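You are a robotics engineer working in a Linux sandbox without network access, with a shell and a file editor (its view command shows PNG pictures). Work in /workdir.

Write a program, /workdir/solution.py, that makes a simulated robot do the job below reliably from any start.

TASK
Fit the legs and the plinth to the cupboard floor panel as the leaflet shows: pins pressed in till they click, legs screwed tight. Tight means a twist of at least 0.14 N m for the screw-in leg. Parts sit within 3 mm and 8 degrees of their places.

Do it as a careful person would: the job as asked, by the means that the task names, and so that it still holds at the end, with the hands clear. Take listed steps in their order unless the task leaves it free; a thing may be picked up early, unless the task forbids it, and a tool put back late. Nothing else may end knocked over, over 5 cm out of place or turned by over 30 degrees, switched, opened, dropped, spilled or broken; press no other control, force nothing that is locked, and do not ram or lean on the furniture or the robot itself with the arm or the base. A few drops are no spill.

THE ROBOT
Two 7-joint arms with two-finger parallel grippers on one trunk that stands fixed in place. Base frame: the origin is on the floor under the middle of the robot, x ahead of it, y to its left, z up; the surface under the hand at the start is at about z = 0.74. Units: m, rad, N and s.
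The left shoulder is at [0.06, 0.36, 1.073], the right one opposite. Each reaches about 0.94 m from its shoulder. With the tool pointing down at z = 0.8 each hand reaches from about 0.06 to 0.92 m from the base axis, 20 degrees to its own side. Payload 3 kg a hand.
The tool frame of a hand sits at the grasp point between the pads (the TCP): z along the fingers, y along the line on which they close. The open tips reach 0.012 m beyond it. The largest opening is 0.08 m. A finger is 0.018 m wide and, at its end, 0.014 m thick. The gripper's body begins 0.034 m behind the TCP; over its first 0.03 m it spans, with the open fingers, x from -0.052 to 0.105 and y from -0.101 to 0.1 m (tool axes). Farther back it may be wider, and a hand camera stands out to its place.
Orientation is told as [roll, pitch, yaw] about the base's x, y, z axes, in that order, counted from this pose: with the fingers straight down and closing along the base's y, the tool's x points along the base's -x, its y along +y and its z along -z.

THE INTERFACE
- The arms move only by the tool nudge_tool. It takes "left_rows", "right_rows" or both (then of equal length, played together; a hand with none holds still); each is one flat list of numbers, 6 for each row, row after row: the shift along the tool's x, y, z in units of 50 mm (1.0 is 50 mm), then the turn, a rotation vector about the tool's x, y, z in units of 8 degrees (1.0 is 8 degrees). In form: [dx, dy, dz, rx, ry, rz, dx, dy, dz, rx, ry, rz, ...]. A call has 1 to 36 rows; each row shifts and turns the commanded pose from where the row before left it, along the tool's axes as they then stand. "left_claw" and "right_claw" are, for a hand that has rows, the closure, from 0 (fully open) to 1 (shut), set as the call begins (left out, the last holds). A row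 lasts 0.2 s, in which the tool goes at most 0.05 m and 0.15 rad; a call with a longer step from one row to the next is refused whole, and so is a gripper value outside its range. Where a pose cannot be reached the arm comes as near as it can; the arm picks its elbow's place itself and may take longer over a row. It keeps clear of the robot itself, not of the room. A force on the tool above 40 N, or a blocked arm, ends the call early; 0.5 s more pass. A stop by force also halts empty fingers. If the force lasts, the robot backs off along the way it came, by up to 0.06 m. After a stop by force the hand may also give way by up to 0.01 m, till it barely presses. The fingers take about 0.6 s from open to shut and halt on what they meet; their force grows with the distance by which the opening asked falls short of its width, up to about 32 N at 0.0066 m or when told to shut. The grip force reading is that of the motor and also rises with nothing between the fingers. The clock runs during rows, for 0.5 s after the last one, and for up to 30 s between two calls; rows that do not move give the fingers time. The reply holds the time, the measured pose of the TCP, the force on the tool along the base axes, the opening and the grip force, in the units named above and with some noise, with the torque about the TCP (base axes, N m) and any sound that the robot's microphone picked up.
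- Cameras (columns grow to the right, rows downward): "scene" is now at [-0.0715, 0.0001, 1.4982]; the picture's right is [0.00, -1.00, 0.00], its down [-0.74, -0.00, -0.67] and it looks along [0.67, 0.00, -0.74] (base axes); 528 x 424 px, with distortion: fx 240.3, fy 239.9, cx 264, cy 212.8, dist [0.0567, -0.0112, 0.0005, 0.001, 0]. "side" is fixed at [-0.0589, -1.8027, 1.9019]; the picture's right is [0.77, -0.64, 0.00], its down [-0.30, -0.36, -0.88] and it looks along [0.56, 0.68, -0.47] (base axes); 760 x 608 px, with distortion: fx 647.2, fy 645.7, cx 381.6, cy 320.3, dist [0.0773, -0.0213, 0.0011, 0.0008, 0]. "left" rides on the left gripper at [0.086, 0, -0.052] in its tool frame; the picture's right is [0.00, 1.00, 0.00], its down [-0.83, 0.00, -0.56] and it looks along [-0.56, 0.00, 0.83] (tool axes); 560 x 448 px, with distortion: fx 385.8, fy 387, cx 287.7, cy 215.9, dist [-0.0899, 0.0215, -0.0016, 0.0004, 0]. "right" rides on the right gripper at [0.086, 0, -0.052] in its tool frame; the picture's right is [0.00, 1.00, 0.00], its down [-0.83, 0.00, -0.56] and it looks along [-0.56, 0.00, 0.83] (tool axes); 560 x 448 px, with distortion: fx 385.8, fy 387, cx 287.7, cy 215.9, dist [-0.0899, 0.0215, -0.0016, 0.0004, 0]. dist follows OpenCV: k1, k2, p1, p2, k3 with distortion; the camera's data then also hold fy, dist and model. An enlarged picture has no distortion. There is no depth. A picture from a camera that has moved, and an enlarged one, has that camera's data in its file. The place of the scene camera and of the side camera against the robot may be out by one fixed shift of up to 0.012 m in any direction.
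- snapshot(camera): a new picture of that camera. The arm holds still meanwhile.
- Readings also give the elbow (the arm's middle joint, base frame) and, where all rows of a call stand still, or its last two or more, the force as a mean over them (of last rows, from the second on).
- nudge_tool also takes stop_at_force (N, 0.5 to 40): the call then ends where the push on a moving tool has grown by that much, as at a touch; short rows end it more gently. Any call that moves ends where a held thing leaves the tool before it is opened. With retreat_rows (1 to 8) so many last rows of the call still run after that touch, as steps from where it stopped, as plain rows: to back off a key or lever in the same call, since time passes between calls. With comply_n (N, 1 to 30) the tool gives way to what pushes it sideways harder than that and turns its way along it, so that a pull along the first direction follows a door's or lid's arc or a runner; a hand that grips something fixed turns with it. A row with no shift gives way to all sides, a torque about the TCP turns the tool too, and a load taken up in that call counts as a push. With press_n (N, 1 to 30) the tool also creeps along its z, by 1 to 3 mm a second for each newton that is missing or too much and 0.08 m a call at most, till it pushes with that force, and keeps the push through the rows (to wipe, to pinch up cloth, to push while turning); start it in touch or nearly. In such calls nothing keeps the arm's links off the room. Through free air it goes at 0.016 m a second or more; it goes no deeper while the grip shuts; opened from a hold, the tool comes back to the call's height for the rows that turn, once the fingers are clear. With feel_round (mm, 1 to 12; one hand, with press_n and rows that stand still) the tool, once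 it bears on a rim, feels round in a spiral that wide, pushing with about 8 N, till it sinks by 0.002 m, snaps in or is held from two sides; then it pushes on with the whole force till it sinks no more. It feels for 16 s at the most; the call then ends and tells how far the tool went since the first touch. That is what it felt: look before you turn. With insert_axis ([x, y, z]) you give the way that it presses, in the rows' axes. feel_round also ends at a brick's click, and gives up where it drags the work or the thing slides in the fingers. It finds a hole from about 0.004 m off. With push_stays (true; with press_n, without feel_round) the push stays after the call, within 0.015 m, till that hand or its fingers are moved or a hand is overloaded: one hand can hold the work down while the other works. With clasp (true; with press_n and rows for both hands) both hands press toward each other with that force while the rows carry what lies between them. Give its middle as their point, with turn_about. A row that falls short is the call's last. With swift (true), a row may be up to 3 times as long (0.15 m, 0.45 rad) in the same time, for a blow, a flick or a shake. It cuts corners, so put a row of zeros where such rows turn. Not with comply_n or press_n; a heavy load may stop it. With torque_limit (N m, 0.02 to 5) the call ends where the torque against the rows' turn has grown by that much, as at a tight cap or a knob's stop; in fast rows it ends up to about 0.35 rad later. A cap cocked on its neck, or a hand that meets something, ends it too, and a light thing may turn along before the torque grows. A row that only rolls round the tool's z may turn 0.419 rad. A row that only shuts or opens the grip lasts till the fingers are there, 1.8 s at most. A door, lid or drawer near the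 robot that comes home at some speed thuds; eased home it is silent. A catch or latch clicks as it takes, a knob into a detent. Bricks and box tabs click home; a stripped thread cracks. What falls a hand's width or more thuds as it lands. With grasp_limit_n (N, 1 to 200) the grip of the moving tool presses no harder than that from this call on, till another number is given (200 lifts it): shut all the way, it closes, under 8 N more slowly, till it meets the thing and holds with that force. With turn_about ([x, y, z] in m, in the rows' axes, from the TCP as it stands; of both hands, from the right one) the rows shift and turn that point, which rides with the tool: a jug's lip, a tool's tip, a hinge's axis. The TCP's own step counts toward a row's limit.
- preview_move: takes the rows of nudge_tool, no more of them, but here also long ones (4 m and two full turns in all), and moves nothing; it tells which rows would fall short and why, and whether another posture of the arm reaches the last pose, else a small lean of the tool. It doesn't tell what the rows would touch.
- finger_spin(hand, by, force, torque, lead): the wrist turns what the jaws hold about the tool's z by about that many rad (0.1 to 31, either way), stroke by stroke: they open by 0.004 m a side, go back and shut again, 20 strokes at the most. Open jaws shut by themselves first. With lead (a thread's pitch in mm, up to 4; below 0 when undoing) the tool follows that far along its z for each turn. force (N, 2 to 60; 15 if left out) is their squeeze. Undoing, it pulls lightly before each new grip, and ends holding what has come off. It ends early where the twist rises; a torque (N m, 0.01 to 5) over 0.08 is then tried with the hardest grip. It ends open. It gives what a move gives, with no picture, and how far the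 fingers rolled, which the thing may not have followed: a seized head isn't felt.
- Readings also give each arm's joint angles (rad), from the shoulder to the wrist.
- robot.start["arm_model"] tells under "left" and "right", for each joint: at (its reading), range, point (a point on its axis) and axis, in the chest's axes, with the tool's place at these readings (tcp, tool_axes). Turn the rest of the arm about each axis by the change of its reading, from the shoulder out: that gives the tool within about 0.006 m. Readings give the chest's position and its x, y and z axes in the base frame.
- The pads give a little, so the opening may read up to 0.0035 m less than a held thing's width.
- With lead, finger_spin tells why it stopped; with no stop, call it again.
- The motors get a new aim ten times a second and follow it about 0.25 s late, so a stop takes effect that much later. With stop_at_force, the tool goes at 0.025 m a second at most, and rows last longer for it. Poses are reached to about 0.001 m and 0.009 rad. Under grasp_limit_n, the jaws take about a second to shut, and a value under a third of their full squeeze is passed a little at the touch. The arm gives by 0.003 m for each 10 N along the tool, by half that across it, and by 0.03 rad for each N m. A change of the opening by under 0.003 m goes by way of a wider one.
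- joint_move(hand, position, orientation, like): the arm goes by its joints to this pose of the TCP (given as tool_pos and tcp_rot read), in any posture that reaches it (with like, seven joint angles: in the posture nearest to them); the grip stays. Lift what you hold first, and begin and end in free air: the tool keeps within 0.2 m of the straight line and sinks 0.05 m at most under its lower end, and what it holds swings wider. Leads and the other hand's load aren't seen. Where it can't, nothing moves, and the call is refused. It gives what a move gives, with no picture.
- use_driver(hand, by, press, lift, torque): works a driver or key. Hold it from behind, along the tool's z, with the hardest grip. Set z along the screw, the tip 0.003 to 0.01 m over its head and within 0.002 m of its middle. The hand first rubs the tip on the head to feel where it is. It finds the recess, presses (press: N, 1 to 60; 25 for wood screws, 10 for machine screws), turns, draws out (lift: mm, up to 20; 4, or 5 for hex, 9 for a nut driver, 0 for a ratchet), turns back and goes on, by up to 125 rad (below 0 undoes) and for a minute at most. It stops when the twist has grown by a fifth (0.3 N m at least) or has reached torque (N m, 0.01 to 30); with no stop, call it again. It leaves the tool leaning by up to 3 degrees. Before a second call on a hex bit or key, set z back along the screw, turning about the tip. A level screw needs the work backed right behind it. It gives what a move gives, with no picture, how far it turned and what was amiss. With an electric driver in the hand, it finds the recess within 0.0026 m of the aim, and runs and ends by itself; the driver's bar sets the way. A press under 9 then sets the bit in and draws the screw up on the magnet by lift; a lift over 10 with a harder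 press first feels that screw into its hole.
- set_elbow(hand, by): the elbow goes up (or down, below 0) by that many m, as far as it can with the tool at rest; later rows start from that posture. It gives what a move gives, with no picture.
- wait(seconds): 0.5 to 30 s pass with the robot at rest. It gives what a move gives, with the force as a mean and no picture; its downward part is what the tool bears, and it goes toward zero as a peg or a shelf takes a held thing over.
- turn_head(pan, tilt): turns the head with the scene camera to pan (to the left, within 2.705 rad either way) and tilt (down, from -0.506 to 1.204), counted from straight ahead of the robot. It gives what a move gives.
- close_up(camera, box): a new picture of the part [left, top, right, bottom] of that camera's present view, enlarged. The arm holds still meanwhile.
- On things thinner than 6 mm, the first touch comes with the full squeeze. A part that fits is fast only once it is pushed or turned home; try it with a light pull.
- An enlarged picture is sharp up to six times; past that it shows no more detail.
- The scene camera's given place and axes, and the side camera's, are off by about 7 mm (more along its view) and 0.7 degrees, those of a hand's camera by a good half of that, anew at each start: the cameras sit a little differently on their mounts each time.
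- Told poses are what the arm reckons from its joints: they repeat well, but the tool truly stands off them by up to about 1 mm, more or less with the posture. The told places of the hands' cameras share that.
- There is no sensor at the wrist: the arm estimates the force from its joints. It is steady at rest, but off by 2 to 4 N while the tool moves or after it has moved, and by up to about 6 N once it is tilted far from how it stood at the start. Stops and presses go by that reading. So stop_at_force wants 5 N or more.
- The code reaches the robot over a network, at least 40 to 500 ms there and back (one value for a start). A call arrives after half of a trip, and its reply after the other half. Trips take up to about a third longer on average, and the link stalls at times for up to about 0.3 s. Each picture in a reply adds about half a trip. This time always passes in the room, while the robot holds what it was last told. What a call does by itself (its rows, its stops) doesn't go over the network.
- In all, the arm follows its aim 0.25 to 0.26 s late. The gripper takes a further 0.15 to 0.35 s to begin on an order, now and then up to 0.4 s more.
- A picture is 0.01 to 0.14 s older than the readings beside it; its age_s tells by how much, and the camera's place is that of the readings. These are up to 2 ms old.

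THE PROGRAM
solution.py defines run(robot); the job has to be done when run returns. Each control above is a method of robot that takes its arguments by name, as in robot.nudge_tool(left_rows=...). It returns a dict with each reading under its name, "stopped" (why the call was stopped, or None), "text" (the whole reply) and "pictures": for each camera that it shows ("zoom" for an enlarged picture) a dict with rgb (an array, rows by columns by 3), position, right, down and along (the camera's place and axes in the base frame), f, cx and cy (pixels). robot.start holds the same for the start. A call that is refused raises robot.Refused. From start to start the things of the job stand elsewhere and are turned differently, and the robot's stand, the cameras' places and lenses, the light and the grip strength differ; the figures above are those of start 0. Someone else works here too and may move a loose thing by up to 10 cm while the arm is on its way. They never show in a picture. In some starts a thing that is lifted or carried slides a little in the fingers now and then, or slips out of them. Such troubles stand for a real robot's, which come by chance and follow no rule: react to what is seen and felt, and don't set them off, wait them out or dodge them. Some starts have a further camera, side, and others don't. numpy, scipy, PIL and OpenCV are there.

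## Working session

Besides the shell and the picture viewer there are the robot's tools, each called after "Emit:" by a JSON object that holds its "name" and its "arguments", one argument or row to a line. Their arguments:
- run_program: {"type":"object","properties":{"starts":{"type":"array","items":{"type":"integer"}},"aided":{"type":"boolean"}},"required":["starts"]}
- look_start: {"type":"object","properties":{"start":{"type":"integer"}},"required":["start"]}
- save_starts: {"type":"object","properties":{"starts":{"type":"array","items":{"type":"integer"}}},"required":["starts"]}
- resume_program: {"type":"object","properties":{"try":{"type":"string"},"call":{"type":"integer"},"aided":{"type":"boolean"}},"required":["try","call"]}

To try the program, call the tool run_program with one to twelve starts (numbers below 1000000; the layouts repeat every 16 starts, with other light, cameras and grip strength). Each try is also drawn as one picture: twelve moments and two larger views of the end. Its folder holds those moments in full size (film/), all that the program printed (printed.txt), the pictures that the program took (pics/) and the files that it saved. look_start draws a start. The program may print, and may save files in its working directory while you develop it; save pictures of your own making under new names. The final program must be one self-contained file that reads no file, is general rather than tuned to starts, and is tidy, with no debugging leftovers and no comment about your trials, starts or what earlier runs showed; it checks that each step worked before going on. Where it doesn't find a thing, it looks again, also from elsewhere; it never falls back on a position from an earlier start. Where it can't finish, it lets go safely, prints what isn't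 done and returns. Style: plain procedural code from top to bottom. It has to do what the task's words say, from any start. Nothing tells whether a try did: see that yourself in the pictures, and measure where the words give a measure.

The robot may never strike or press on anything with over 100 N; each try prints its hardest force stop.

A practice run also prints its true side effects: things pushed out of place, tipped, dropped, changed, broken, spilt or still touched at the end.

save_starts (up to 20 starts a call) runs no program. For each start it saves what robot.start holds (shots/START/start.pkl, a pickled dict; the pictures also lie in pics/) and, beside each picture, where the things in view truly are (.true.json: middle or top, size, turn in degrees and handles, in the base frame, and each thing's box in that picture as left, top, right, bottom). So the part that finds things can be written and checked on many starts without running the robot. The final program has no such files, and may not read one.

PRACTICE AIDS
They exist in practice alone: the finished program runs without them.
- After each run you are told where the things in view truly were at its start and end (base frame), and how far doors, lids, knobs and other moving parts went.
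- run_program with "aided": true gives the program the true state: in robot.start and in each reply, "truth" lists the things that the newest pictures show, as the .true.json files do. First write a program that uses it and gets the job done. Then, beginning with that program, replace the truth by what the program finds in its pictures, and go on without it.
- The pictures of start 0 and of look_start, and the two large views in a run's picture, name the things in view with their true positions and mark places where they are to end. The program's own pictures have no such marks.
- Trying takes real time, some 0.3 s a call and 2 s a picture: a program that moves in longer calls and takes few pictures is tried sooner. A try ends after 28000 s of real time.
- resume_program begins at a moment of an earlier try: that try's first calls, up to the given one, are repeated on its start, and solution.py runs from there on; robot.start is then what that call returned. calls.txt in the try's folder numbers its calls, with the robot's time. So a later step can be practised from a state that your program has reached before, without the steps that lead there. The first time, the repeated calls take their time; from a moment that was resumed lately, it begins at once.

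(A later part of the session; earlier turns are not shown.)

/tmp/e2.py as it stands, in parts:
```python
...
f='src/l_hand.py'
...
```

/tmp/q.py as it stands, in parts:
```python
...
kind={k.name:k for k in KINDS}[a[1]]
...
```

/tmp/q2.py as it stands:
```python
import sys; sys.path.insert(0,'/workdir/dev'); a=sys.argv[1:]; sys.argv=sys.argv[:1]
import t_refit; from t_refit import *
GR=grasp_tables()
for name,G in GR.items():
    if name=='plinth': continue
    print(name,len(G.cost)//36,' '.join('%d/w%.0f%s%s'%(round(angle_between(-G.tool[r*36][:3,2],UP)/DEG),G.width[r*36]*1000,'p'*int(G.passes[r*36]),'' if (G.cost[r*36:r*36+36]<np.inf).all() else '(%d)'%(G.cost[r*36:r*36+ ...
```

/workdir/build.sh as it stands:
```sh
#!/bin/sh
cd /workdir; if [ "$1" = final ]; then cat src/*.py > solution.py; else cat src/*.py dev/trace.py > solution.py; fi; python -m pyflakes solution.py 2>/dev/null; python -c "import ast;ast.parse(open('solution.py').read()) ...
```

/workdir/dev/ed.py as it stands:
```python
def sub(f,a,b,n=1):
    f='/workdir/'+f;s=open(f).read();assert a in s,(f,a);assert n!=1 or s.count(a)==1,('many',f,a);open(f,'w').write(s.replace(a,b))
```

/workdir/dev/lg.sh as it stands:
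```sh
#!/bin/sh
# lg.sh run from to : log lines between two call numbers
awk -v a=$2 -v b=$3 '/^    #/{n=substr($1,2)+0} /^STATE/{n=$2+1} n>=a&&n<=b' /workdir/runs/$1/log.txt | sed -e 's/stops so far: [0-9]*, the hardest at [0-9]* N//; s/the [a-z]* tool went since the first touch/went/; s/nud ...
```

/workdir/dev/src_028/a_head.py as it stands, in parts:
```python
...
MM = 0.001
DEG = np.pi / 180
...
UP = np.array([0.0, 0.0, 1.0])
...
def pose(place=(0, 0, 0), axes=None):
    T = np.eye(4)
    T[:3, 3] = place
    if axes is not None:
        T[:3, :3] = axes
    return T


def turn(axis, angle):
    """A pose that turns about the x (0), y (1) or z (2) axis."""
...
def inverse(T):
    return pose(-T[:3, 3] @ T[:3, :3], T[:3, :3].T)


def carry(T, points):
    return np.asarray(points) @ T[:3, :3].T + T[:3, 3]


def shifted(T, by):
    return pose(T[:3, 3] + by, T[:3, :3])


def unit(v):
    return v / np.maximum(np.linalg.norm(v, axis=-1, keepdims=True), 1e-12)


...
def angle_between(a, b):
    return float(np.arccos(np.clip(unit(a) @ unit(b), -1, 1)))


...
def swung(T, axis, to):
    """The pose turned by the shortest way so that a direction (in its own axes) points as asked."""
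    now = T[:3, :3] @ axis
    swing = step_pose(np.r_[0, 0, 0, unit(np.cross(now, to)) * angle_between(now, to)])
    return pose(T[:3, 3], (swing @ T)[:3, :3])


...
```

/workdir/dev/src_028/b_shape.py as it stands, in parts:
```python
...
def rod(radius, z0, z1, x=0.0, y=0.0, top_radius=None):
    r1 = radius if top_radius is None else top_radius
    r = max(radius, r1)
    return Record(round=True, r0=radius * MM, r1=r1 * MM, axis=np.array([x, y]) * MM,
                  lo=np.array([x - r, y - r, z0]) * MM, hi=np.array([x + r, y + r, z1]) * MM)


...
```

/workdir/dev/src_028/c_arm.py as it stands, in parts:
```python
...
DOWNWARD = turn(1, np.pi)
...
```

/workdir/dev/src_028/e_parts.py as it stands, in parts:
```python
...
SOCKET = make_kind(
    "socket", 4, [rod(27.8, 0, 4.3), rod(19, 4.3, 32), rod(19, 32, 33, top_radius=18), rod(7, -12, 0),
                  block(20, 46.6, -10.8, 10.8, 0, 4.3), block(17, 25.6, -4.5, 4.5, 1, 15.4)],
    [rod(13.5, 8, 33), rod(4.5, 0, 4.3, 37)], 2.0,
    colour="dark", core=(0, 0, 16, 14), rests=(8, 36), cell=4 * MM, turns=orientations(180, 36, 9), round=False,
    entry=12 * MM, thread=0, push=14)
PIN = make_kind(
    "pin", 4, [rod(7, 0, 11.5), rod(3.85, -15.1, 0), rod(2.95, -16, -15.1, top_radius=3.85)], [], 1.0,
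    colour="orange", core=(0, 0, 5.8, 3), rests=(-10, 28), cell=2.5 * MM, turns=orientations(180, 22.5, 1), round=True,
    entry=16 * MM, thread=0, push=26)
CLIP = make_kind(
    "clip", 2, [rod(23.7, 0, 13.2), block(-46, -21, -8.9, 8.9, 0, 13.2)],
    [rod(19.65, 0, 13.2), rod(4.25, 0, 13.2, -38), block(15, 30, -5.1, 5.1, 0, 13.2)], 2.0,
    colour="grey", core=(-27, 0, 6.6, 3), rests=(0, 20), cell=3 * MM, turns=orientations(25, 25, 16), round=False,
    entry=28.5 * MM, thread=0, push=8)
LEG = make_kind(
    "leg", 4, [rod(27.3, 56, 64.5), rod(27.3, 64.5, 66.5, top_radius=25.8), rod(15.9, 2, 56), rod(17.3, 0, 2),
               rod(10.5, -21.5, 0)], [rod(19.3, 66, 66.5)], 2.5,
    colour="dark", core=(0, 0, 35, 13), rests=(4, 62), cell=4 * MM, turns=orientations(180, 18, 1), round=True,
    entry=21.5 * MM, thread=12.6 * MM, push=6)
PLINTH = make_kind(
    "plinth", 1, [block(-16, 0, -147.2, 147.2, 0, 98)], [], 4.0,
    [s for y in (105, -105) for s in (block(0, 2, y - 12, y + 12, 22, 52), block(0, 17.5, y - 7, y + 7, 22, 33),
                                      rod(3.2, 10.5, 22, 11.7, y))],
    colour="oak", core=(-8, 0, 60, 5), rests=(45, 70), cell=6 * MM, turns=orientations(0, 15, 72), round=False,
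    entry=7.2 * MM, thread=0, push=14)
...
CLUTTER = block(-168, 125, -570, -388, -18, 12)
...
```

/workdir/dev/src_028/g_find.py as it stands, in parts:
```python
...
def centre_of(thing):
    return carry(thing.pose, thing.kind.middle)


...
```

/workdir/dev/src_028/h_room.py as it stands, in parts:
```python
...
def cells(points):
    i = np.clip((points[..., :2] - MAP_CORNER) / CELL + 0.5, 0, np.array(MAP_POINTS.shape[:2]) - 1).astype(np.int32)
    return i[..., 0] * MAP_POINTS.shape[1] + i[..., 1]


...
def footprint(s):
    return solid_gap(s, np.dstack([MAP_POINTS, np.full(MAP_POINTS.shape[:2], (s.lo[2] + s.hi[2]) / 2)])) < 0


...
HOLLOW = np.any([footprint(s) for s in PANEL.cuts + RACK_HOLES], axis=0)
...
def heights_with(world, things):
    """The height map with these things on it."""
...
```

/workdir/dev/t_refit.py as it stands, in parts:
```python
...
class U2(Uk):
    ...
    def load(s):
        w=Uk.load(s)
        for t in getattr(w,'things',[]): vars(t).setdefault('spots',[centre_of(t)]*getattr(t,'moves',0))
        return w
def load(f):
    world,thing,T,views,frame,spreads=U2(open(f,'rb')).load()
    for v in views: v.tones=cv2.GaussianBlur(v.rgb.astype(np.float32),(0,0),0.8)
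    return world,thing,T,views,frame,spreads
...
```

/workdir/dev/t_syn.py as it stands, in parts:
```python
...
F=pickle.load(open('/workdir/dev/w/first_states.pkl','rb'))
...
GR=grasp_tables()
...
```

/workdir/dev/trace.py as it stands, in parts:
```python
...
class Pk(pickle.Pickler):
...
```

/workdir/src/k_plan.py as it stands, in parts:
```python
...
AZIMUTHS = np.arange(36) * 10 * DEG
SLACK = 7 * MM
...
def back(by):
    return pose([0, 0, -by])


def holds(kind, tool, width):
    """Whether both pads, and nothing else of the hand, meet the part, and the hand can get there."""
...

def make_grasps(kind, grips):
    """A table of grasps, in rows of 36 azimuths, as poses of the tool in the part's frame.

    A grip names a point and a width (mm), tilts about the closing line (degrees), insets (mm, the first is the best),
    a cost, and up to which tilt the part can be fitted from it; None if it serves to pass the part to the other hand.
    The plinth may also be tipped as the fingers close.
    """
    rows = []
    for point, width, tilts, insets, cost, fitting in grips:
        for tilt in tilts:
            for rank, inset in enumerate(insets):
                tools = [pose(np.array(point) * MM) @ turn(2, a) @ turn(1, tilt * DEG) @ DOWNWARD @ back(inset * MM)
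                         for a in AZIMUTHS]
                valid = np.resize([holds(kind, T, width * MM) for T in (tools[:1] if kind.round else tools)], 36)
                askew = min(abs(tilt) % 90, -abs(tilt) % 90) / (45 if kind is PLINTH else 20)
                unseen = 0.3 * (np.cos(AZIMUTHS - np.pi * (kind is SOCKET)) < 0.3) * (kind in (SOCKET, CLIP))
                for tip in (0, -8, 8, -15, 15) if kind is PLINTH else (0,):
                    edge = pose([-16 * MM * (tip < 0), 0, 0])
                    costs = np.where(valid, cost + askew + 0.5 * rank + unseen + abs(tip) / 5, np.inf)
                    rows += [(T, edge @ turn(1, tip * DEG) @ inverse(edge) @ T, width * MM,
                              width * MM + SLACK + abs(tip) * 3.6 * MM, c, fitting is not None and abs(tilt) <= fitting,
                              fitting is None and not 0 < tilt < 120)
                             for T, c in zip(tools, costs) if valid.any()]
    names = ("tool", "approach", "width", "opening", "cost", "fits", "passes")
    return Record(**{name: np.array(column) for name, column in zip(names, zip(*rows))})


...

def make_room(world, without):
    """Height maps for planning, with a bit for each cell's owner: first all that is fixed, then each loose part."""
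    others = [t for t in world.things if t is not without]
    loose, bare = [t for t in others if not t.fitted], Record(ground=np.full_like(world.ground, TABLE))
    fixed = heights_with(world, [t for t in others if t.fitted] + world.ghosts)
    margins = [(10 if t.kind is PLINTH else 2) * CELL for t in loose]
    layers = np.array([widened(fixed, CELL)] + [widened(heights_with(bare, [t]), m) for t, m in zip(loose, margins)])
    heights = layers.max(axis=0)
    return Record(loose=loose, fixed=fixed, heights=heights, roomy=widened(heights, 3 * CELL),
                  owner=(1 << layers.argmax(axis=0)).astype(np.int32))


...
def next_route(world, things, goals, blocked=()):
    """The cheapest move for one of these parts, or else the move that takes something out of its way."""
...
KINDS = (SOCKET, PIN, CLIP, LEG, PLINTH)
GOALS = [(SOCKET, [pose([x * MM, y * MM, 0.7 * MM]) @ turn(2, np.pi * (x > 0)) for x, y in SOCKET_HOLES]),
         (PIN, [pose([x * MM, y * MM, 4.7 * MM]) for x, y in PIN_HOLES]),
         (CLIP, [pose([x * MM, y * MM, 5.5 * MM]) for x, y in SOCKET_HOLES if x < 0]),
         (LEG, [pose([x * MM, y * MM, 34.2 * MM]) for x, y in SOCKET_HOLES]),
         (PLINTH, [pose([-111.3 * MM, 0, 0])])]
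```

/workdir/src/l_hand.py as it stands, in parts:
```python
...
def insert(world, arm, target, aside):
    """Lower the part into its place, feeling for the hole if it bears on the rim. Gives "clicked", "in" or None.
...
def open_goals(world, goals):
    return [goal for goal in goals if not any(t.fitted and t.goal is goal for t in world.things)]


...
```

```bash
cd /workdir; cat > /tmp/e.py <<'E'
import sys; sys.path.insert(0,'/workdir/dev')
from ed import sub
s=open('src/k_plan.py').read()
a=s.index('def make_grasps'); b=s.index('def make_room')
new='''def grip(point, width, tilts, insets, cost, fitting, roll=0):
    """A way to hold a part: at a point, across a width (mm), with the tool tilted and rolled (degrees).

    insets: how far the tool may stay short of the point (mm, the first is the best). fitting: up to which tilt the
    part can be fitted from this grip; None if it serves to pass the part to the other hand.
    """
    return [Record(at=pose(np.array(point) * MM), width=width * MM, cost=cost + 0.5 * rank, tilt=tilt,
                   tool=turn(1, tilt * DEG) @ DOWNWARD @ turn(2, roll * DEG) @ back(inset * MM),
                   fits=fitting is not None and abs(tilt) <= fitting, passes=fitting is None and not 0 < tilt < 120)
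            for tilt in tilts for rank, inset in enumerate(insets)]


def make_grasps(kind, grips):
    """A table of grasps, in rows of 36 azimuths, as poses of the tool in the part's frame.

    The plinth may also be tipped as the fingers close.
    """
    rows = []
    for g in sum(grips, []):
        tools = [g.at @ turn(2, azimuth) @ g.tool for azimuth in AZIMUTHS]
        valid = np.resize([holds(kind, T, g.width) for T in (tools[:1] if kind.round else tools)], 36)
        askew = min(abs(g.tilt) % 90, -abs(g.tilt) % 90) / (45 if kind is PLINTH else 20)
        unseen = 0.3 * (np.cos(AZIMUTHS - np.pi * (kind is SOCKET)) < 0.3) * (kind in (SOCKET, CLIP))
        for tip in (0, -8, 8, -15, 15) if kind is PLINTH else (0,):
            edge = pose([-16 * MM * (tip < 0), 0, 0])
            costs = np.where(valid, g.cost + askew + unseen + abs(tip) / 5, np.inf)
            rows += [(T, edge @ turn(1, tip * DEG) @ inverse(edge) @ T, g.width, g.width + SLACK + abs(tip) * 3.6 * MM,
                      cost, g.fits, g.passes) for T, cost in zip(tools, costs) if valid.any()]
    names = ("tool", "approach", "width", "opening", "cost", "fits", "passes")
    return Record(**{name: np.array(column) for name, column in zip(names, zip(*rows))})


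def grasp_tables():
    near, across = (0, 15, -15, 23, -23, 30, -30, 38, -38, 45, -45), (-105, -90, -75, 75, 90, 105)
    steep, below = near + (60, -60, 75, -75, 90, -90), range(120, 241, 15)
    around = steep + tuple(range(105, 256, 15))
    return {kind.name: make_grasps(kind, grips) for kind, grips in (
        (SOCKET, [grip((0, 0, 26), 38, steep, (2, 7), 0, 30), grip((0, 0, 2), 55.6, below, (4,), 1, None),
                  grip((0, 0, -3), 55.6, across, (2,), 1, None)]),
        (PIN, [grip((0, 0, 8), 13.9, around, (5.5, 8, 10, 11.5), 0, 30),
               grip((0, 0, -11), 7.6, around, (6.5, 8.5), 0.3, None),
               grip((0, 0, -2.25), 27.5, (90, -90), (7, 8.5, 10), 2, -1, roll=90)]
         + [grip((0, 0, z), 13.9, across, (7, 9), 0.5, -1) for z in (3, -1, -4)]),
        (CLIP, [grip((0, 0, 6.6), 47.4, near, (7.5, 10, 12.5), 0, 30),
                grip((-36, 0, 6.6), 17.8, near, (7.5, 10, 12.5), 1, 30),
                grip((-11.4, 0, 6.6), 69.2, near, (7.5, 10, 12.5), 1.5, -1)]),
        (LEG, [grip((0, 0, 61.3), 54.6, steep, (0.7, 5), 0, 0), grip((0, 0, 22), 31.8, across, (2,), 0.5, None),
               grip((0, 0, -11), 21, below, (4, 8), 1, None)]),
        (PLINTH, [grip((-8, 0, 89), 16, range(-40, 41, 10), (0,), 0, 40)]))}


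'''
open('src/k_plan.py','w').write(s[:a]+new+s[b:])
E
python /tmp/e.py; grep -n "\bgrip(" src/*.py | grep -v k_plan; grep -n "[ (]grip[ ,)=]" src/*.py | head; ./build.sh; cd dev; export OMP_NUM_THREADS=1 OPENBLAS_NUM_THREADS=1; python /tmp/q2.py | grep -v ^clip | sed 's/ 0\/w14.* 105\/w14 90\/w8/ ... /' | cut -c1-900; python /tmp/q.py 029_start64/dbg/state471 leg
```

```text
src/c_arm.py:21:                  opening=start[hand + "_opening"], force=np.zeros(3), held=None, grip=None, width=0, resting=False,
src/l_hand.py:150:    """Put the held part down on a free spot: standing if the grip allows it, else as it lay."""
2194 solution.py
socket 49 0/w38(22) 0/w38 15/w38(24) 15/w38 15/w38(24) 15/w38 23/w38(26) 23/w38 23/w38(26) 23/w38 30/w38(26) 30/w38 30/w38(26) 30/w38 38/w38(26) 38/w38(30) 38/w38(26) 38/w38(30) 45/w38(26) 45/w38(30) 45/w38(26) 45/w38(30) 60/w38(28) 60/w38(30) 60/w38(28) 60/w38(30) 75/w38(26) 75/w38(28) 75/w38(26) 75/w38(28) 90/w38(25) 90/w38(27) 90/w38(25) 90/w38(27) 120/w56p(10) 135/w56p(18) 150/w56p(18) 165/w56p(22) 180/w56p(22) 165/w56p(22) 150/w56p(18) 135/w56p(18) 120/w56p(10) 105/w56p(11) 90/w56p(11) 75/w56p(9) 75/w56(9) 90/w56(11) 105/w56(11)
pin 170 ...  90/w8 90/w8p 90/w8p 135/w8p 150/w8p 150/w8p 165/w8p 165/w8p 180/w8p 180/w8p 165/w8p 165/w8p 150/w8p 150/w8p 135/w8p 90/w28 90/w28 90/w28 90/w28 90/w28 90/w28 105/w14 105/w14 90/w14 90/w14 75/w14 75/w14 75/w14 75/w14 90/w14 90/w14 105/w14 105/w14 105/w14 105/w14 90/w14 90/w14 75/w14 75/w14 75/w14 75/w14 90/w14 90/w14 105/w14 105/w14 105/w14 105/w14 90/w14 90/w14 75/w14 75/w14 75/w14 75/w14 90/w14 90/w14 105/w14 105/w14
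leg 46 0/w55 0/w55 15/w55 15/w55 15/w55 15/w55 23/w55 23/w55 23/w55 23/w55 30/w55 30/w55 30/w55 30/w55 38/w55 38/w55 38/w55 38/w55 45/w55 45/w55 45/w55 45/w55 60/w55 60/w55 60/w55 60/w55 75/w55 75/w55 75/w55 75/w55 90/w55 90/w55 90/w55 90/w55 105/w32p 90/w32p 75/w32p 75/w32 90/w32 105/w32 150/w21p 165/w21p 180/w21p 180/w21p 165/w21p 150/w21p
[('plinth', '(-39.8,240.3,-1.3 t0.1 y-89.9)'), ('leg', '(100.9,-255.5,63.0 t0.3 y171.3)')] ghosts 0
[[-1.  -0.  -0.   0.1]
 [-0.   1.  -0.  -0.3]
 [ 0.  -0.  -1.   0.1]
 [ 0.   0.   0.   1. ]]
40 (4.0,0.0,-17.9 t30.0 y0.0) [-0.5  0.   0.9] w21 cost 3.0 passes True picks [1.3 0.4]
41 (2.1,0.0,-18.7 t15.0 y0.0) [-0.3  0.   1. ] w21 cost 2.25 passes True picks [inf 0.2]
42 (0.0,0.0,-15.0 t0.0 y0.0) [-0.  0.  1.] w21 cost 1.0 passes True picks [inf  0.]
43 (0.0,0.0,-19.0 t0.0 y0.0) [-0.  0.  1.] w21 cost 1.5 passes True picks [inf  0.]
44 (-2.1,0.0,-18.7 t15.0 y0.0) [0.3 0.  1. ] w21 cost 2.25 passes True picks [inf 0.2]
45 (-4.0,0.0,-17.9 t30.0 y0.0) [0.5 0.  0.9] w21 cost 3.0 passes True picks [1.3 0.4]
goal (-61.5,105.0,34.2 t0.0 y0.0) [0.  0.7]
   hands_apart True
   meeting_pose None
   hands_apart True
   meeting_pose None
   hands_apart True
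   meeting_pose (-30.0,0.0,200.0 t90.0 y0.0)
1
```

```bash
cd /workdir/dev; cat > t_drop.py <<'E'
import sys; sys.path.insert(0,'/workdir/dev'); a=sys.argv[1:]; sys.argv=sys.argv[:1]
import t_syn; from t_syn import *
COM={'socket':(2,0,12),'pin':(0,0,2.3),'clip':(-7,0,6.6),'leg':(0,0,34),'plinth':(-8,0,49)}
def stable(kind,r):
    pts=kind.edges[ConvexHull(kind.edges).vertices]-np.array(COM[kind.name])*MM
    d=unit(r.normal(size=3)); h=lambda d:(pts@d.T).max(axis=0)
    for s in np.geomspace(0.08,0.002,80):
        c=np.vstack([d,unit(d+s*r.normal(size=(40,3)))]); d=c[h(c).argmin()]
    return swung(np.eye(4),d,-UP)
def world_for(seed,kind):
    r=np.random.default_rng(seed); w=U2(open(F[int(r.integers(16))],'rb')).load(); w.grasps=GR
    for k,goals in GOALS:
        mine=[t for t in w.things if t.kind is k]; order=r.permutation(len(goals))
        n=len(goals) if k is not kind else int(r.integers(len(goals)))
        for t,i in zip(mine[:n],order): t.pose=t.goal=goals[i]; t.fitted=True
        if k is kind: thing=mine[-1]; w.things=[t for t in w.things if t.kind is not k or t.fitted or t is thing]; break
    others=[t for t in w.things if t is not thing]
    others=[t for t in others if t.fitted or not any(f.fitted and np.linalg.norm((centre_of(f)-centre_of(t))[:2])<0.05 for f in others)]
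    w.things=others+[thing]; H=heights_with(w,others); level=np.where(HOLLOW|footprint(CLUTTER),np.float32(-1),w.ground)
    att=stable(kind,r)
    while True:
        T=turn(2,r.uniform(0,7))@att; T=shifted(T,np.r_[r.uniform(-.2,.26),r.uniform(-.38,.36),0]-carry(T,kind.middle)*[1,1,0])
        pts=carry(T,kind.skin); foot=pts[pts[:,2]<pts[:,2].min()+1*MM]; z=level.take(cells(foot))
        if z.min()<-0.1 or np.ptp(z)>1*MM or z.max()>0.01: continue
        T=shifted(T,(z.max()-pts[:,2].min())*UP); pts=carry(T,kind.skin)
        if (H.take(cells(pts))>pts[:,2]+1*MM).any(): continue
        b=carry(w.arms[0].bench,carry(T,kind.middle))
        if np.hypot(b[0]-0.06,abs(b[1])-0.36)>0.87: continue
        thing.pose=T; return w,thing
def play1(w,thing):
    out=[]
    for n in range(8):
        goals=open_goals(w,[g for k,g in GOALS if k is thing.kind][0]); r=next_route(w,[thing],goals)
        if not r: return 'STUCK',out
        t=r.thing; out.append('%s%s%s'%(t.kind.name[:3],'H'*(r.meeting is not None),'P'*(r.goal is None))+'w%.0f'%(w.grasps[t.kind.name].width[r.grasp]*1000))
        if r.goal is not None: return 'ok',out
        t.pose=r.target; t.spots.append(centre_of(t))
    return 'LOOP',out
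if __name__=='__main__':
  kind={k.name:k for k in KINDS}[a[0]]
  for seed in range(int(a[1]),int(a[2])):
    w,t=world_for(seed,kind); c=centre_of(t)*1000; tilt=angle_between(t.pose[:3,2],UP)/DEG; az=np.arctan2(t.pose[1,2],t.pose[0,2])/DEG; t0=time.time()
    with open('/workdir/dev/w/drop_%s%d.pkl'%(kind.name,seed),'wb') as f: STATE.world=w; Pk(f).dump(w)
    res,out=play1(w,t)
    if res=='ok': os.remove('/workdir/dev/w/drop_%s%d.pkl'%(kind.name,seed))
    print(kind.name,seed,res,'t%.0f az%.0f'%(tilt,az),'at(%d,%d,%d)'%tuple(c),'b(%d,%d)'%(*(w.arms[0].bench[:2,3]*1000),),' '.join(out),'%.0fs'%(time.time()-t0),flush=True)
E
export OMP_NUM_THREADS=1 OPENBLAS_NUM_THREADS=1
(nice python t_drop.py leg 0 60; nice python t_drop.py clip 0 30) > w/drop1.txt 2>&1 &
(nice python t_drop.py pin 0 60; nice python t_drop.py socket 0 60) > w/drop2.txt 2>&1 &
sleep 100; cat w/drop1.txt w/drop2.txt; sed -n 95,140p trace.py; cat resume.txt; grep -n "^47[01]" ../runs/029_start64/calls.txt | cut -c1-200
```

```text
leg 0 ok t80 az112 at(241,65,2) b(591,-69) pliPw16 legPw55 legw55 10s
leg 1 STUCK t80 az57 at(199,-163,2) b(590,-21)  1s
leg 2 ok t80 az-19 at(-95,246,18) b(591,-69) legHw32 3s
leg 3 ok t80 az26 at(167,321,2) b(692,29) legHw32 2s
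leg 4 ok t80 az108 at(121,273,2) b(591,129) legHw32 3s
leg 5 ok t180 az65 at(-95,30,44) b(641,-20) legHw21 2s
leg 6 ok t80 az174 at(127,315,2) b(590,-21) legHw32 4s
leg 7 ok t80 az105 at(20,32,20) b(590,-19) legHw32 2s
leg 8 ok t80 az11 at(230,344,2) b(591,129) pliPw16 legHw32 9s
leg 9 STUCK t80 az-166 at(-2,7,20) b(591,129)  0s
leg 10 ok t80 az98 at(82,251,2) b(692,29) legHw32 3s
leg 11 ok t80 az-31 at(206,172,2) b(592,29) pliPw16 legHw32 8s
leg 12 ok t80 az173 at(-73,243,18) b(642,130) legHw32 5s
leg 13 ok t80 az-103 at(-170,104,2) b(592,30) legPw55 legw55 5s
leg 14 ok t80 az56 at(-83,-304,28) b(592,29) legHw32 3s
leg 15 ok t80 az-124 at(170,249,2) b(592,30) legHw32 4s
leg 16 ok t80 az-24 at(230,78,2) b(540,-69) pliPw16 legHw32 7s
pin 0 ok t180 az-71 at(-139,231,11) b(591,-69) pinHw8 4s
pin 1 ok t90 az-111 at(-178,118,-11) b(590,-21) pinPw14 pinHw8 8s
pin 2 ok t90 az75 at(189,181,-11) b(591,-69) pliPw16 pinHw8 11s
pin 3 STUCK t90 az-70 at(190,84,-11) b(692,29)  2s
pin 4 ok t90 az15 at(136,-353,-11) b(591,129) legPw55 pinHw8 9s
pin 5 ok t90 az-26 at(169,-134,-11) b(641,-20) pliPw16 pinPw14 pinHw8 16s
pin 6 ok t90 az-164 at(-199,-262,-11) b(590,-21) legPw55 legPw55 pinHw8 16s
pin 7 ok t90 az-98 at(78,-223,4) b(590,-19) pinPw14 pinHw8 9s
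pin 8 ok t90 az133 at(-90,72,6) b(591,129) pinPw28 pinHw8 7s
_run = run
def run(robot):
    STATE.robot = Proxy(robot)
    try:
        if 'arm_model' in robot.start and robot.start['time'] < 0.5: _run(STATE.robot)
        else:
            path = open('/workdir/dev/resume.txt').read().strip()
            STATE.world = world = Uk(open(path, 'rb')).load(); STATE.calls = int(path[-7:-4])
            vars(world).setdefault('ready', True); vars(world).setdefault('missed', []); vars(world).setdefault('ghosts', [])
            if os.path.exists('/workdir/dev/extra.py'): exec(open('/workdir/dev/extra.py').read(), globals(), dict(world=world))
            else:
                assemble(world)
                for arm in world.arms: withdraw(world, arm)
    except Exception:
        say('CRASH', traceback.format_exc()); print('CRASH')
    say('END real %.0f cpu %.0f calls %d' % (time.time() - STATE.t0, time.process_time(), STATE.calls))
/workdir/runs/021_start26/dbg/state298.pkl
470:470 1251.0 s nudge_tool
471:471 1252.9 s nudge_tool
```

```bash
cd /workdir/dev; cat w/drop1.txt w/drop2.txt | grep -v " ok "; wc -l w/drop1.txt w/drop2.txt; ps aux | grep t_drop | head -3; sed -n 466,476p ../runs/029_start64/calls.txt; ./lg.sh 029_start64 468 472 150
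```

```text
leg 1 STUCK t80 az57 at(199,-163,2) b(590,-21)  1s
leg 9 STUCK t80 az-166 at(-2,7,20) b(591,129)  0s
leg 17 LOOP t80 az-113 at(-13,236,18) b(591,129) legPw55 legPw55 legPw55 legPw55 legPw55 legPw55 legPw55 legPw55 39s
leg 48 STUCK t80 az-144 at(180,-156,2) b(592,29)  0s
leg 51 STUCK t80 az117 at(-5,23,20) b(591,129)  0s
leg 56 STUCK t80 az3 at(-86,-34,20) b(641,29)  0s
clip 0 STUCK t180 az-48 at(-64,244,4) b(591,-69)  0s
clip 1 STUCK t180 az76 at(109,355,-11) b(590,-21)  0s
clip 2 STUCK t180 az-68 at(189,181,-11) b(591,-69)  0s
clip 3 STUCK t90 az-31 at(66,348,1) b(692,29)  1s
clip 4 STUCK t90 az-176 at(-183,223,1) b(591,129)  2s
clip 6 STUCK t180 az94 at(-199,-262,-11) b(590,-21)  0s
clip 7 STUCK t180 az41 at(248,275,-11) b(590,-19)  1s
clip 8 STUCK t180 az165 at(81,311,-11) b(591,129)  0s
clip 9 STUCK t180 az-56 at(247,-61,-11) b(591,129)  0s
clip 10 STUCK t180 az70 at(-175,-88,-11) b(692,29)  0s
clip 11 STUCK t180 az140 at(143,-323,-11) b(592,29)  0s
clip 13 STUCK t90 az-172 at(-149,28,1) b(592,30)  2s
clip 14 STUCK t180 az-22 at(-3,219,4) b(592,29)  0s
clip 15 STUCK t180 az27 at(163,321,-11) b(592,30)  0s
clip 18 STUCK t180 az84 at(252,16,-11) b(592,30)  0s
clip 19 STUCK t180 az122 at(104,223,-11) b(642,130)  0s
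clip 22 STUCK t180 az-4 at(-35,252,4) b(692,29)  0s
clip 23 STUCK t180 az63 at(-99,-254,14) b(591,29)  0s
clip 24 STUCK t180 az-111 at(236,180,-11) b(591,129)  0s
clip 27 STUCK t180 az21 at(128,210,-11) b(591,29)  0s
clip 29 STUCK t90 az-149 at(46,34,19) b(592,30)  0s
pin 3 STUCK t90 az-70 at(190,84,-11) b(692,29)  2s
pin 18 STUCK t90 az-41 at(252,16,-11) b(592,30)  1s
pin 24 STUCK t90 az-53 at(236,180,-11) b(591,129)  1s
pin 28 STUCK t90 az-6 at(192,-117,-11) b(641,-20)  2s
pin 30 STUCK t90 az-17 at(240,-100,-11) b(640,-20)  1s
pin 32 STUCK t90 az36 at(-21,-363,-11) b(592,30)  1s
pin 38 STUCK t90 az-110 at(139,-254,-11) b(640,-20)  1s
pin 40 STUCK t90 az66 at(50,204,-11) b(540,-69)  2s
socket 3 STUCK t108 az161 at(119,348,3) b(692,29)  1s
   90 w/drop1.txt
   95 w/drop2.txt
  185 total
agent    13446  0.0  0.0   4320  2624 ?        S    06:55   0:00 grep t_drop
466 1224.4 s finger_spin
467 1224.6 s close_up
468 1249.3 s finger_spin
469 1249.5 s close_up
470 1251.0 s nudge_tool
471 1252.9 s nudge_tool
472 1256.8 s nudge_tool
473 1261.2 s nudge_tool
474 1261.4 s close_up
475 1265.5 s nudge_tool
476 1265.7 s close_up
#468 1249s r finger by=31 force=20 torque=0.25 lead=4 (61.2,-106.5,95.9 t0.6 y167.2) F [ 1.3 -0.9 -1.3] o70.0 fingers rolled: 1.222 | strokes: 3 | sto
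 refit leg grade 0.73 (60.9,-104.3,34.1 t0.4 y28.7) moved [-0.1 0.9 -0.1 -0.4 0.1 -1.3]
 refit leg grade 0.71 (60.1,-104.1,37.6 t0.4 y31.8) moved [-0.8 1.5 -0.6 -0.3 -0.3 1.8]
 refit leg grade 0.52 (60.9,-104.2,41.7 t0.3 y28.3) moved [-0.1 0.9 -0.5 -0.3 -0.1 -1.7]
 refit leg grade 0.54 (61.2,-104.3,42.9 t0.3 y30.0) moved [ 0.1 0.8 -3.3 0.1 -0.3 0. ]
SEATED True leg [-0.1 0.9 -0.1 -0.4 0.1 -1.3]
SCREWED True
#470 1251s r rows=2 claw=0.12 (61.2,-106.5,95.9 t0.6 y167.2) F [ 1.1 -1. -1.4] o70.0 
#471 1253s r rows=6 (60.6,-106.7,140.7 t0.6 y167.2) F [ 0.2 -1.9 -1.6] o70.0 
STATE 471
ROUTE none [('leg', '(100.9,-255.5,63.0 t0.3 y171.3)')]
#472 1257s r rows=15 (-240.9,-450.0,292.9 t0.2 y-179.8) F [ 1.4 0.3 -2.3] o70.0 
```

```bash
cd /workdir; echo /workdir/runs/029_start64/dbg/state471.pkl > dev/resume.txt; ls dev/extra.py 2>/dev/null; ./build.sh
```

```text
2194 solution.py
```

Emit:
{"name": "resume_program", "arguments": {
  "try": "029_start64",
  "call": 471
}}

```text
start 64: the program ran to its end; ended at 1537 s after 111 calls; force stops 0; side effects: none; picture: runs/030_start64/film.png
truly, at the start (base frame, m): leg socket middle [0.475, 0.336, 0.767], turned -86.0 degrees; leg socket middle [0.448, 0.205, 0.768], turned -38.0 degrees; leg socket middle [0.583, 0.334, 0.767], turned -93.0 degrees; leg socket middle [0.657, 0.234, 0.764], turned 33.0 degrees; grey ring clip middle [0.718, 0.361, 0.747], turned -75.0 degrees; grey ring clip middle [0.778, 0.248, 0.747], turned -137.0 degrees; short oak plinth middle [0.747, 0.03, 0.789], turned -90.0 degrees; orange locking pin middle [0.713, -0.109, 0.747], turned -94.0 degrees; orange locking pin middle [0.835, 0.063, 0.754], turned 147.0 degrees; orange locking pin middle [0.465, -0.33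, 0.754], turned 150.0 degrees; orange locking pin middle [0.773, -0.15, 0.754], turned 134.0 degrees; screw-in leg middle [0.439, -0.046, 0.784], turned -172.0 degrees; screw-in leg middle [0.46, -0.275, 0.789], turned -90.0 degrees; screw-in leg middle [0.435, 0.079, 0.784], turned 5.0 degrees; screw-in leg middle [0.608, -0.288, 0.784], turned 81.0 degrees; peg carton middle [0.54, -0.4, 0.753], turned -95.0 degrees
truly, at the end (base frame, m): leg socket middle [0.539, -0.075, 0.769], turned -92.0 degrees; leg socket middle [0.644, -0.075, 0.769], turned 91.0 degrees; leg socket middle [0.643, 0.135, 0.769], turned 88.0 degrees; leg socket middle [0.54, 0.135, 0.769], turned -90.0 degrees; grey ring clip middle [0.518, -0.075, 0.77], turned -90.0 degrees; grey ring clip middle [0.519, 0.135, 0.77], turned -90.0 degrees; short oak plinth middle [0.552, 0.269, 0.805], turned -180.0 degrees; orange locking pin middle [0.616, 0.135, 0.762], turned -7.0 degrees; orange locking pin middle [0.567, -0.075, 0.762], turned -110.0 degrees; orange locking pin middle [0.616, -0.075, 0.761], turned 122.0 degrees; screw-in leg middle [0.653, -0.075, 0.814], turned -144.0 degrees; screw-in leg middle [0.692, -0.223, 0.8], turned -173.0 degrees; screw-in leg middle [0.653, 0.135, 0.814], turned 42.0 degrees; screw-in leg middle [0.53, -0.075, 0.814], turned 95.0 degrees; repair wax middle [0.46, -0.4, 0.751], turned -82.0 degrees; peg carton middle [0.54, -0.4, 0.753], turned -95.0 degrees
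Setback: the right hand got no hold of a leg
Setback: the right hand got no hold of a leg
Setback: the right hand got no hold of a leg
Setback: the right hand got no hold of a leg
Setback: the right hand got no hold of a leg
Setback: the right hand got no hold of a leg
```

```bash
cd /workdir; dev/lg.sh 030_start64 471 494 170; grep "claw=1.0" runs/030_start64/log.txt | cut -c1-140; ls runs/030_start64/dbg | head -8
```

```text
STATE 471
ROUTE leg (100.9,-255.5,63.0 t0.3 y171.3) right c5.5 tool (101.0,-255.5,82.0 t0.3 y-37.6) mis180 w21 HAND -> (-61.5,105.0,34.2 t0.0 y0.0) real 1044 cpu 20
#472 1276s r rows=24 claw=0.65 (101.9,-255.4,196.7 t0.2 y-37.6) F [0.2 0. 0.7] o27.8 
 refit leg grade 0.71 (100.9,-256.1,63.5 t0.2 y-177.6) moved [ 0.1 -0.4 0.5 0.2 -0.3 -0. ]
#474 1281s r rows=6 saf=12 (101.4,-256.2,128.0 t0.2 y-37.6) F [ 1. -2.1 -1.3] o27.8 
 refit leg grade 0.74 (101.2,-256.1,64.5 t0.3 y-177.6) moved [ 0.2 -0.1 1. -0. 0.2 -0. ]
#476 1282s r rows=2 (101.4,-256.4,128.2 t0.3 y-37.6) F [ 1.9 -1.7 -1.5] o27.8 
#477 1284s r rows=4 saf=9 (101.3,-256.0,91.6 t0.4 y-37.6) F [ 1.6 -0.1 -1.3] o27.8 
#478 1285s r rows=2 saf=9 (101.3,-256.3,83.9 t0.3 y-37.6) F [ 1.7 0.2 -0.7] o27.8 
#479 1286s r rows=1 claw=1.0 (101.4,-256.3,83.8 t0.3 y-37.6) F [ 2. 0. -0.5] o25.0 
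#480 1288s r rows=1 claw=0.65 (101.4,-256.4,83.8 t0.3 y-37.6) F [ 1.7 -0.2 -0.7] o28.0 
#481 1289s r rows=4 (101.5,-256.2,128.6 t0.4 y-37.6) F [ 0.2 0.1 -1.5] o28.0 
SETBACK the right hand got no hold of a leg
FORGET leg (101.2,-256.1,64.5 t0.3 y-177.6)
#482 1290s r wait seconds=0.5 (101.4,-256.3,128.4 t0.3 y-37.6) F [ 0.2 0.1 -0.9] o28.0 
#483 1292s r wait seconds=0.5 (101.5,-256.3,128.5 t0.3 y-37.6) F [ 0.3 0.4 -1.1] o28.0 
#484 1294s r rows=6 (101.9,-257.0,173.7 t0.3 y-37.6) F [ 0.5 -1.5 -2.4] o28.0 
#485 1298s r rows=13 claw=0.0 (147.5,-242.6,227.7 t11.9 y15.1) F [ 0.2 0.5 -0.9] o80.0 
#487 1306s r rows=35 claw=0.0 (59.9,-232.7,228.5 t12.0 y149.9) F [ 2.1 -1.4 -0.8] o80.0 
#489 1311s r rows=22 claw=0.0 (102.0,-304.6,228.6 t12.0 y-90.0) F [ 1.2 -1. -2.3] o80.0 
STOCK True le(100.8,-255.5,62.7 t0.0 y60.7)0.83
STATE 490
ROUTE leg (100.8,-255.5,62.7 t0.0 y60.7) right c5.5 tool (100.8,-255.5,81.7 t0.0 y113.9) mis180 w21 HAND -> (-61.5,105.0,34.2 t0.0 y0.0) real 1090 cpu 27
#491 1324s r rows=25 claw=0.65 (100.7,-256.1,196.8 t0.3 y114.1) F [-0.1 -1. 0.5] o28.0 
 refit leg grade 0.76 (101.0,-255.4,63.2 t0.2 y-86.1) moved [ 0.1 0.1 0.5 -0. 0.2 -0. ]
#493 1328s r rows=6 saf=12 (101.1,-256.0,127.2 t0.4 y114.2) F [ 0.9 -0.2 -2.6] o28.0 
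 refit leg grade 0.75 (100.7,-254.9,63.8 t0.4 y-86.1) moved [-0.3 0.4 0.6 -0.3 -0.2 0. ]
    #479 1286s r nudge_ rows=1 claw=1.0 (101.4,-256.3,83.8 t0.3 y-37.6) F [ 2.   0.  -0.5] o25.0  
    #500 1336s r nudge_ rows=1 claw=1.0 (100.3,-254.3,82.9 t0.6 y114.0) F [ 1.2  0.  -2. ] o25.0  
    #521 1387s r nudge_ rows=1 claw=1.0 (100.6,-254.7,80.1 t0.6 y-141.5) F [ 3.1 -1.2 -1.8] o25.0  
    #540 1433s r nudge_ rows=1 claw=1.0 (99.9,-255.4,79.8 t0.6 y-107.7) F [ 1.3  0.4 -0.9] o25.0  
    #559 1480s r nudge_ rows=1 claw=1.0 (100.1,-253.5,80.1 t0.5 y-169.4) F [ 0.7 -0.6 -0.3] o25.0  
    #578 1529s r nudge_ rows=1 claw=1.0 (96.9,-256.6,82.6 t30.3 y-130.0) F [ 1.  -0.1 -1.2] o25.0  J[-0.39  0.64  0.6   2.11  0.33  0.1  -1.
473_leg0.jpg
475_leg1.jpg
492_leg0.jpg
494_leg1.jpg
514_leg0.jpg
516_leg1.jpg
534_leg0.jpg
536_leg1.jpg
```

View /workdir/runs/030_start64/dbg/475_leg1.jpg

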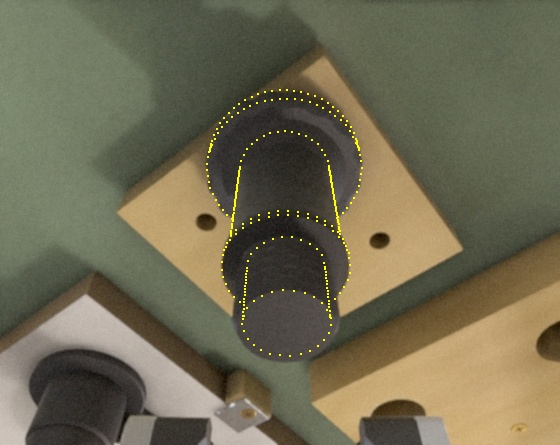

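```bash
cd /workdir; ls runs/030_start64/pics | head -12; ls runs/029_start56/dbg | grep leg | sed -n 1,200p | tail -32 | tr '\n' ' '; python - <<'E'
import cv2,numpy as np,glob
a=cv2.imread('/workdir/runs/030_start64/dbg/475_leg1.jpg')[200:380,200:380]
fs=[f for f in sorted(glob.glob('/workdir/runs/029_start56/dbg/*leg*.jpg')) if 476<=int(f.split('/')[-1][:3])<=525]
print([f.split('/')[-1] for f in fs])
g=lambda x:(255*(x/255.)**0.7).astype(np.uint8)
ims=[cv2.resize(g(a),(420,420),interpolation=cv2.INTER_CUBIC)]+[cv2.resize(g(cv2.imread(f)),(420,420)) for f in fs[::2][:5]]
cv2.imwrite('/workdir/v/stud.png',np.vstack([np.hstack(ims[:3]),np.hstack(ims[3:6])]))
E
```

```text
524_zoom.json
524_zoom.png
526_zoom.json
526_zoom.png
538_zoom.json
538_zoom.png
540_zoom.json
540_zoom.png
542_zoom.json
542_zoom.png
544_zoom.json
544_zoom.png
364_leg0.jpg 366_leg1.jpg 373_leg0.jpg 375_leg0.jpg 387_leg0.jpg 392_leg0.jpg 396_leg0.jpg 398_leg1.jpg 405_leg0.jpg 407_leg0.jpg 418_leg0.jpg 425_leg0.jpg 429_leg0.jpg 431_leg1.jpg 438_leg0.jpg 440_leg0.jpg 453_leg0.jpg 455_leg0.jpg 459_leg0.jpg 461_leg1.jpg 478_leg0.jpg 480_leg1.jpg 500_leg0.jpg 502_leg1.jpg 512_leg0.jpg 514_leg0.jpg 517_leg0.jpg 519_leg1.jpg 532_leg0.jpg 534_leg0.jpg 543_leg0.jpg ['478_leg0.jpg', '480_leg1.jpg', '500_leg0.jpg', '502_leg1.jpg', '512_leg0.jpg', '514_leg0.jpg', '517_leg0.jpg', '519_leg1.jpg']Traceback (most recent call last):
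  File "<stdin>", line 7, in <module>
    return _nx.concatenate(arrs, 0, dtype=dtype, casting=casting)
           ~~~~~~~~~~~~~~~^^^^^^^^^^^^^^^^^^^^^^^^^^^^^^^^^^^^^^^
ValueError: all the input array dimensions except for the concatenation axis must match exactly, but along dimension 1, the array at index 0 has size 1260 and the array at index 1 has size 840
```

View /workdir/v/stud.png

```text
The path /workdir/v/stud.png does not exist. Please provide a valid path.
```

```bash
cd /workdir; python - <<'E'
import cv2,numpy as np,glob
g=lambda x:(255*(x/255.)**0.7).astype(np.uint8)
a=cv2.imread('/workdir/runs/030_start64/dbg/475_leg1.jpg')[200:380,200:380]
fs=['/workdir/runs/029_start56/dbg/%s.jpg'%n for n in ('480_leg1','502_leg1','512_leg0','519_leg1','532_leg0')]
ims=[cv2.resize(g(a),(420,420),interpolation=cv2.INTER_CUBIC)]+[cv2.resize(g(cv2.imread(f)),(420,420)) for f in fs]
cv2.imwrite('/workdir/v/stud.png',np.vstack([np.hstack(ims[:3]),np.hstack(ims[3:6])]))
E
```

```text
(no output)
```

View /workdir/v/stud.png

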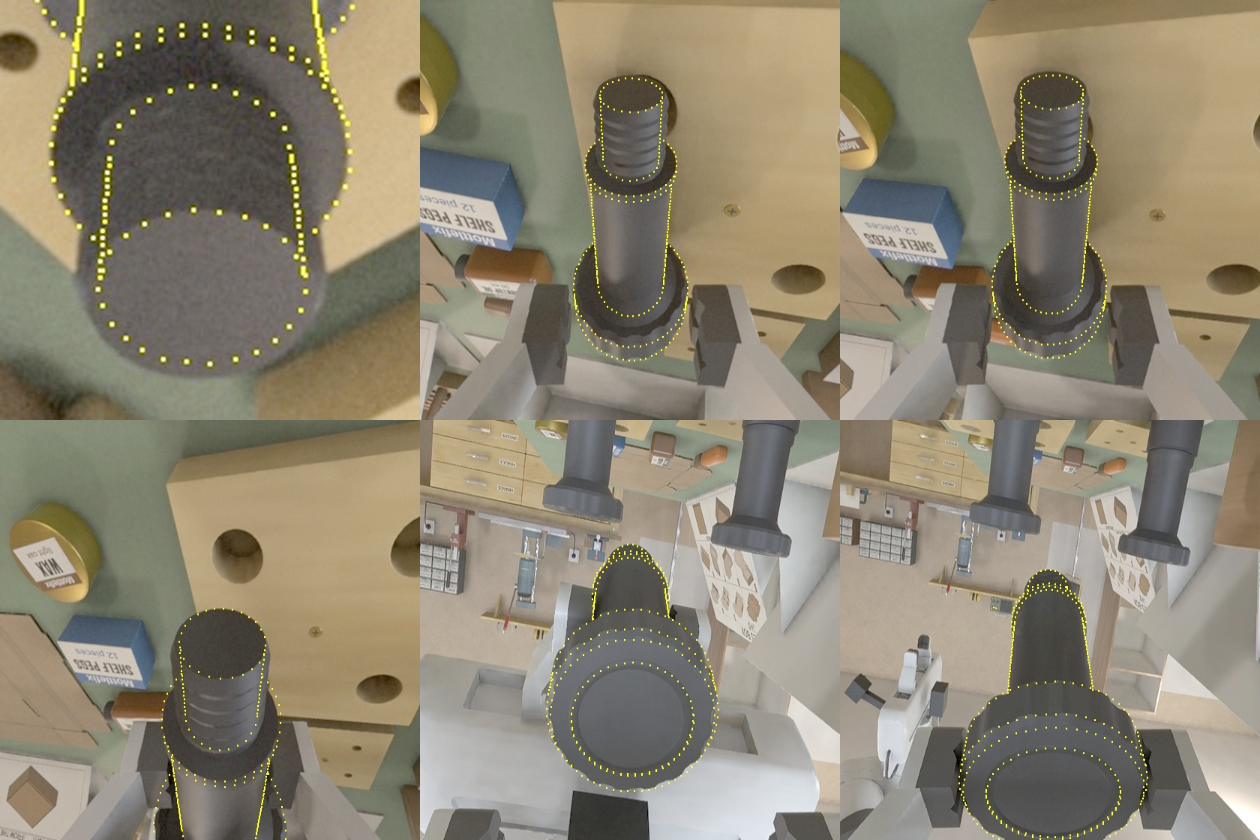

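```bash
cd /workdir; cat > /tmp/e.py <<'E'
import sys; sys.path.insert(0,'/workdir/dev')
from ed import sub
sub('src/e_parts.py','rod(10.5, -21.5, 0)], [rod(19.3, 66, 66.5)], 2.5,','rod(11.9, -19.5, 0), rod(10.5, -21.5, -19.5, top_radius=11.9)], [rod(19.3, 66, 66.5)], 2.5,')
sub('src/k_plan.py','grip((0, 0, -11), 21, below, (4, 8), 1, None)','grip((0, 0, -11), 25, below, (4, 8), 1, None)')
E
python /tmp/e.py; ./build.sh; ls runs/029_start64/pics | sed -n 1,70p | grep png | tr '\n' ' '; cat dev/w/drop2.txt | grep -v " ok " | grep socket
```

```text
2194 solution.py
000_left.png 000_right.png 000_scene.png 000_side.png 004_zoom.png 007_zoom.png 010_zoom.png 012_zoom.png 015_zoom.png 017_zoom.png 020_zoom.png 023_zoom.png 026_zoom.png 029_zoom.png 031_zoom.png 034_zoom.png 037_zoom.png 041_zoom.png 044_zoom.png 047_zoom.png 049_zoom.png 053_zoom.png 055_zoom.png 058_zoom.png 061_zoom.png 063_zoom.png 066_zoom.png 068_zoom.png 071_zoom.png 075_zoom.png 078_zoom.png 085_zoom.png 088_zoom.png 099_zoom.png 101_zoom.png socket 3 STUCK t108 az161 at(119,348,3) b(692,29)  1s
socket 39 STUCK t108 az89 at(257,191,3) b(590,-19)  0s
socket 56 STUCK t108 az33 at(238,356,3) b(641,29)  1s
```

Emit:
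{"name": "resume_program", "arguments": {
  "try": "029_start64",
  "call": 471
}}

```text
start 64: the program ran to its end; ended at 1492 s after 77 calls; force stops 0; side effects: none; picture: runs/031_start64/film.png
truly, at the start (base frame, m): leg socket middle [0.475, 0.336, 0.767], turned -86.0 degrees; leg socket middle [0.448, 0.205, 0.768], turned -38.0 degrees; leg socket middle [0.583, 0.334, 0.767], turned -93.0 degrees; leg socket middle [0.657, 0.234, 0.764], turned 33.0 degrees; grey ring clip middle [0.718, 0.361, 0.747], turned -75.0 degrees; grey ring clip middle [0.778, 0.248, 0.747], turned -137.0 degrees; short oak plinth middle [0.747, 0.03, 0.789], turned -90.0 degrees; orange locking pin middle [0.713, -0.109, 0.747], turned -94.0 degrees; orange locking pin middle [0.835, 0.063, 0.754], turned 147.0 degrees; orange locking pin middle [0.465, -0.33, 0.754], turned 150.0 degrees; orange locking pin middle [0.773, -0.15, 0.754], turned 134.0 degrees; screw-in leg middle [0.439, -0.046, 0.784], turned -172.0 degrees; screw-in leg middle [0.46, -0.275, 0.789], turned -90.0 degrees; screw-in leg middle [0.435, 0.079, 0.784], turned 5.0 degrees; screw-in leg middle [0.608, -0.288, 0.784], turned 81.0 degrees; peg carton middle [0.54, -0.4, 0.753], turned -95.0 degrees
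truly, at the end (base frame, m): leg socket middle [0.539, -0.075, 0.769], turned -92.0 degrees; leg socket middle [0.644, -0.075, 0.769], turned 91.0 degrees; leg socket middle [0.643, 0.135, 0.769], turned 88.0 degrees; leg socket middle [0.539, 0.135, 0.769], turned -90.0 degrees; grey ring clip middle [0.518, -0.075, 0.77], turned -91.0 degrees; grey ring clip middle [0.518, 0.135, 0.77], turned -90.0 degrees; short oak plinth middle [0.481, 0.031, 0.807], turned -90.0 degrees; orange locking pin middle [0.567, 0.135, 0.762], turned -10.0 degrees; orange locking pin middle [0.616, 0.135, 0.762], turned -7.0 degrees; orange locking pin middle [0.567, -0.075, 0.762], turned -110.0 degrees; orange locking pin middle [0.616, -0.075, 0.761], turned 122.0 degrees; screw-in leg middle [0.653, -0.075, 0.814], turned -144.0 degrees; screw-in leg middle [0.53, 0.135, 0.814], turned -5.0 degrees; screw-in leg middle [0.653, 0.135, 0.814], turned 42.0 degrees; screw-in leg middle [0.53, -0.075, 0.814], turned 95.0 degrees; repair wax middle [0.46, -0.4, 0.751], turned -82.0 degrees
```

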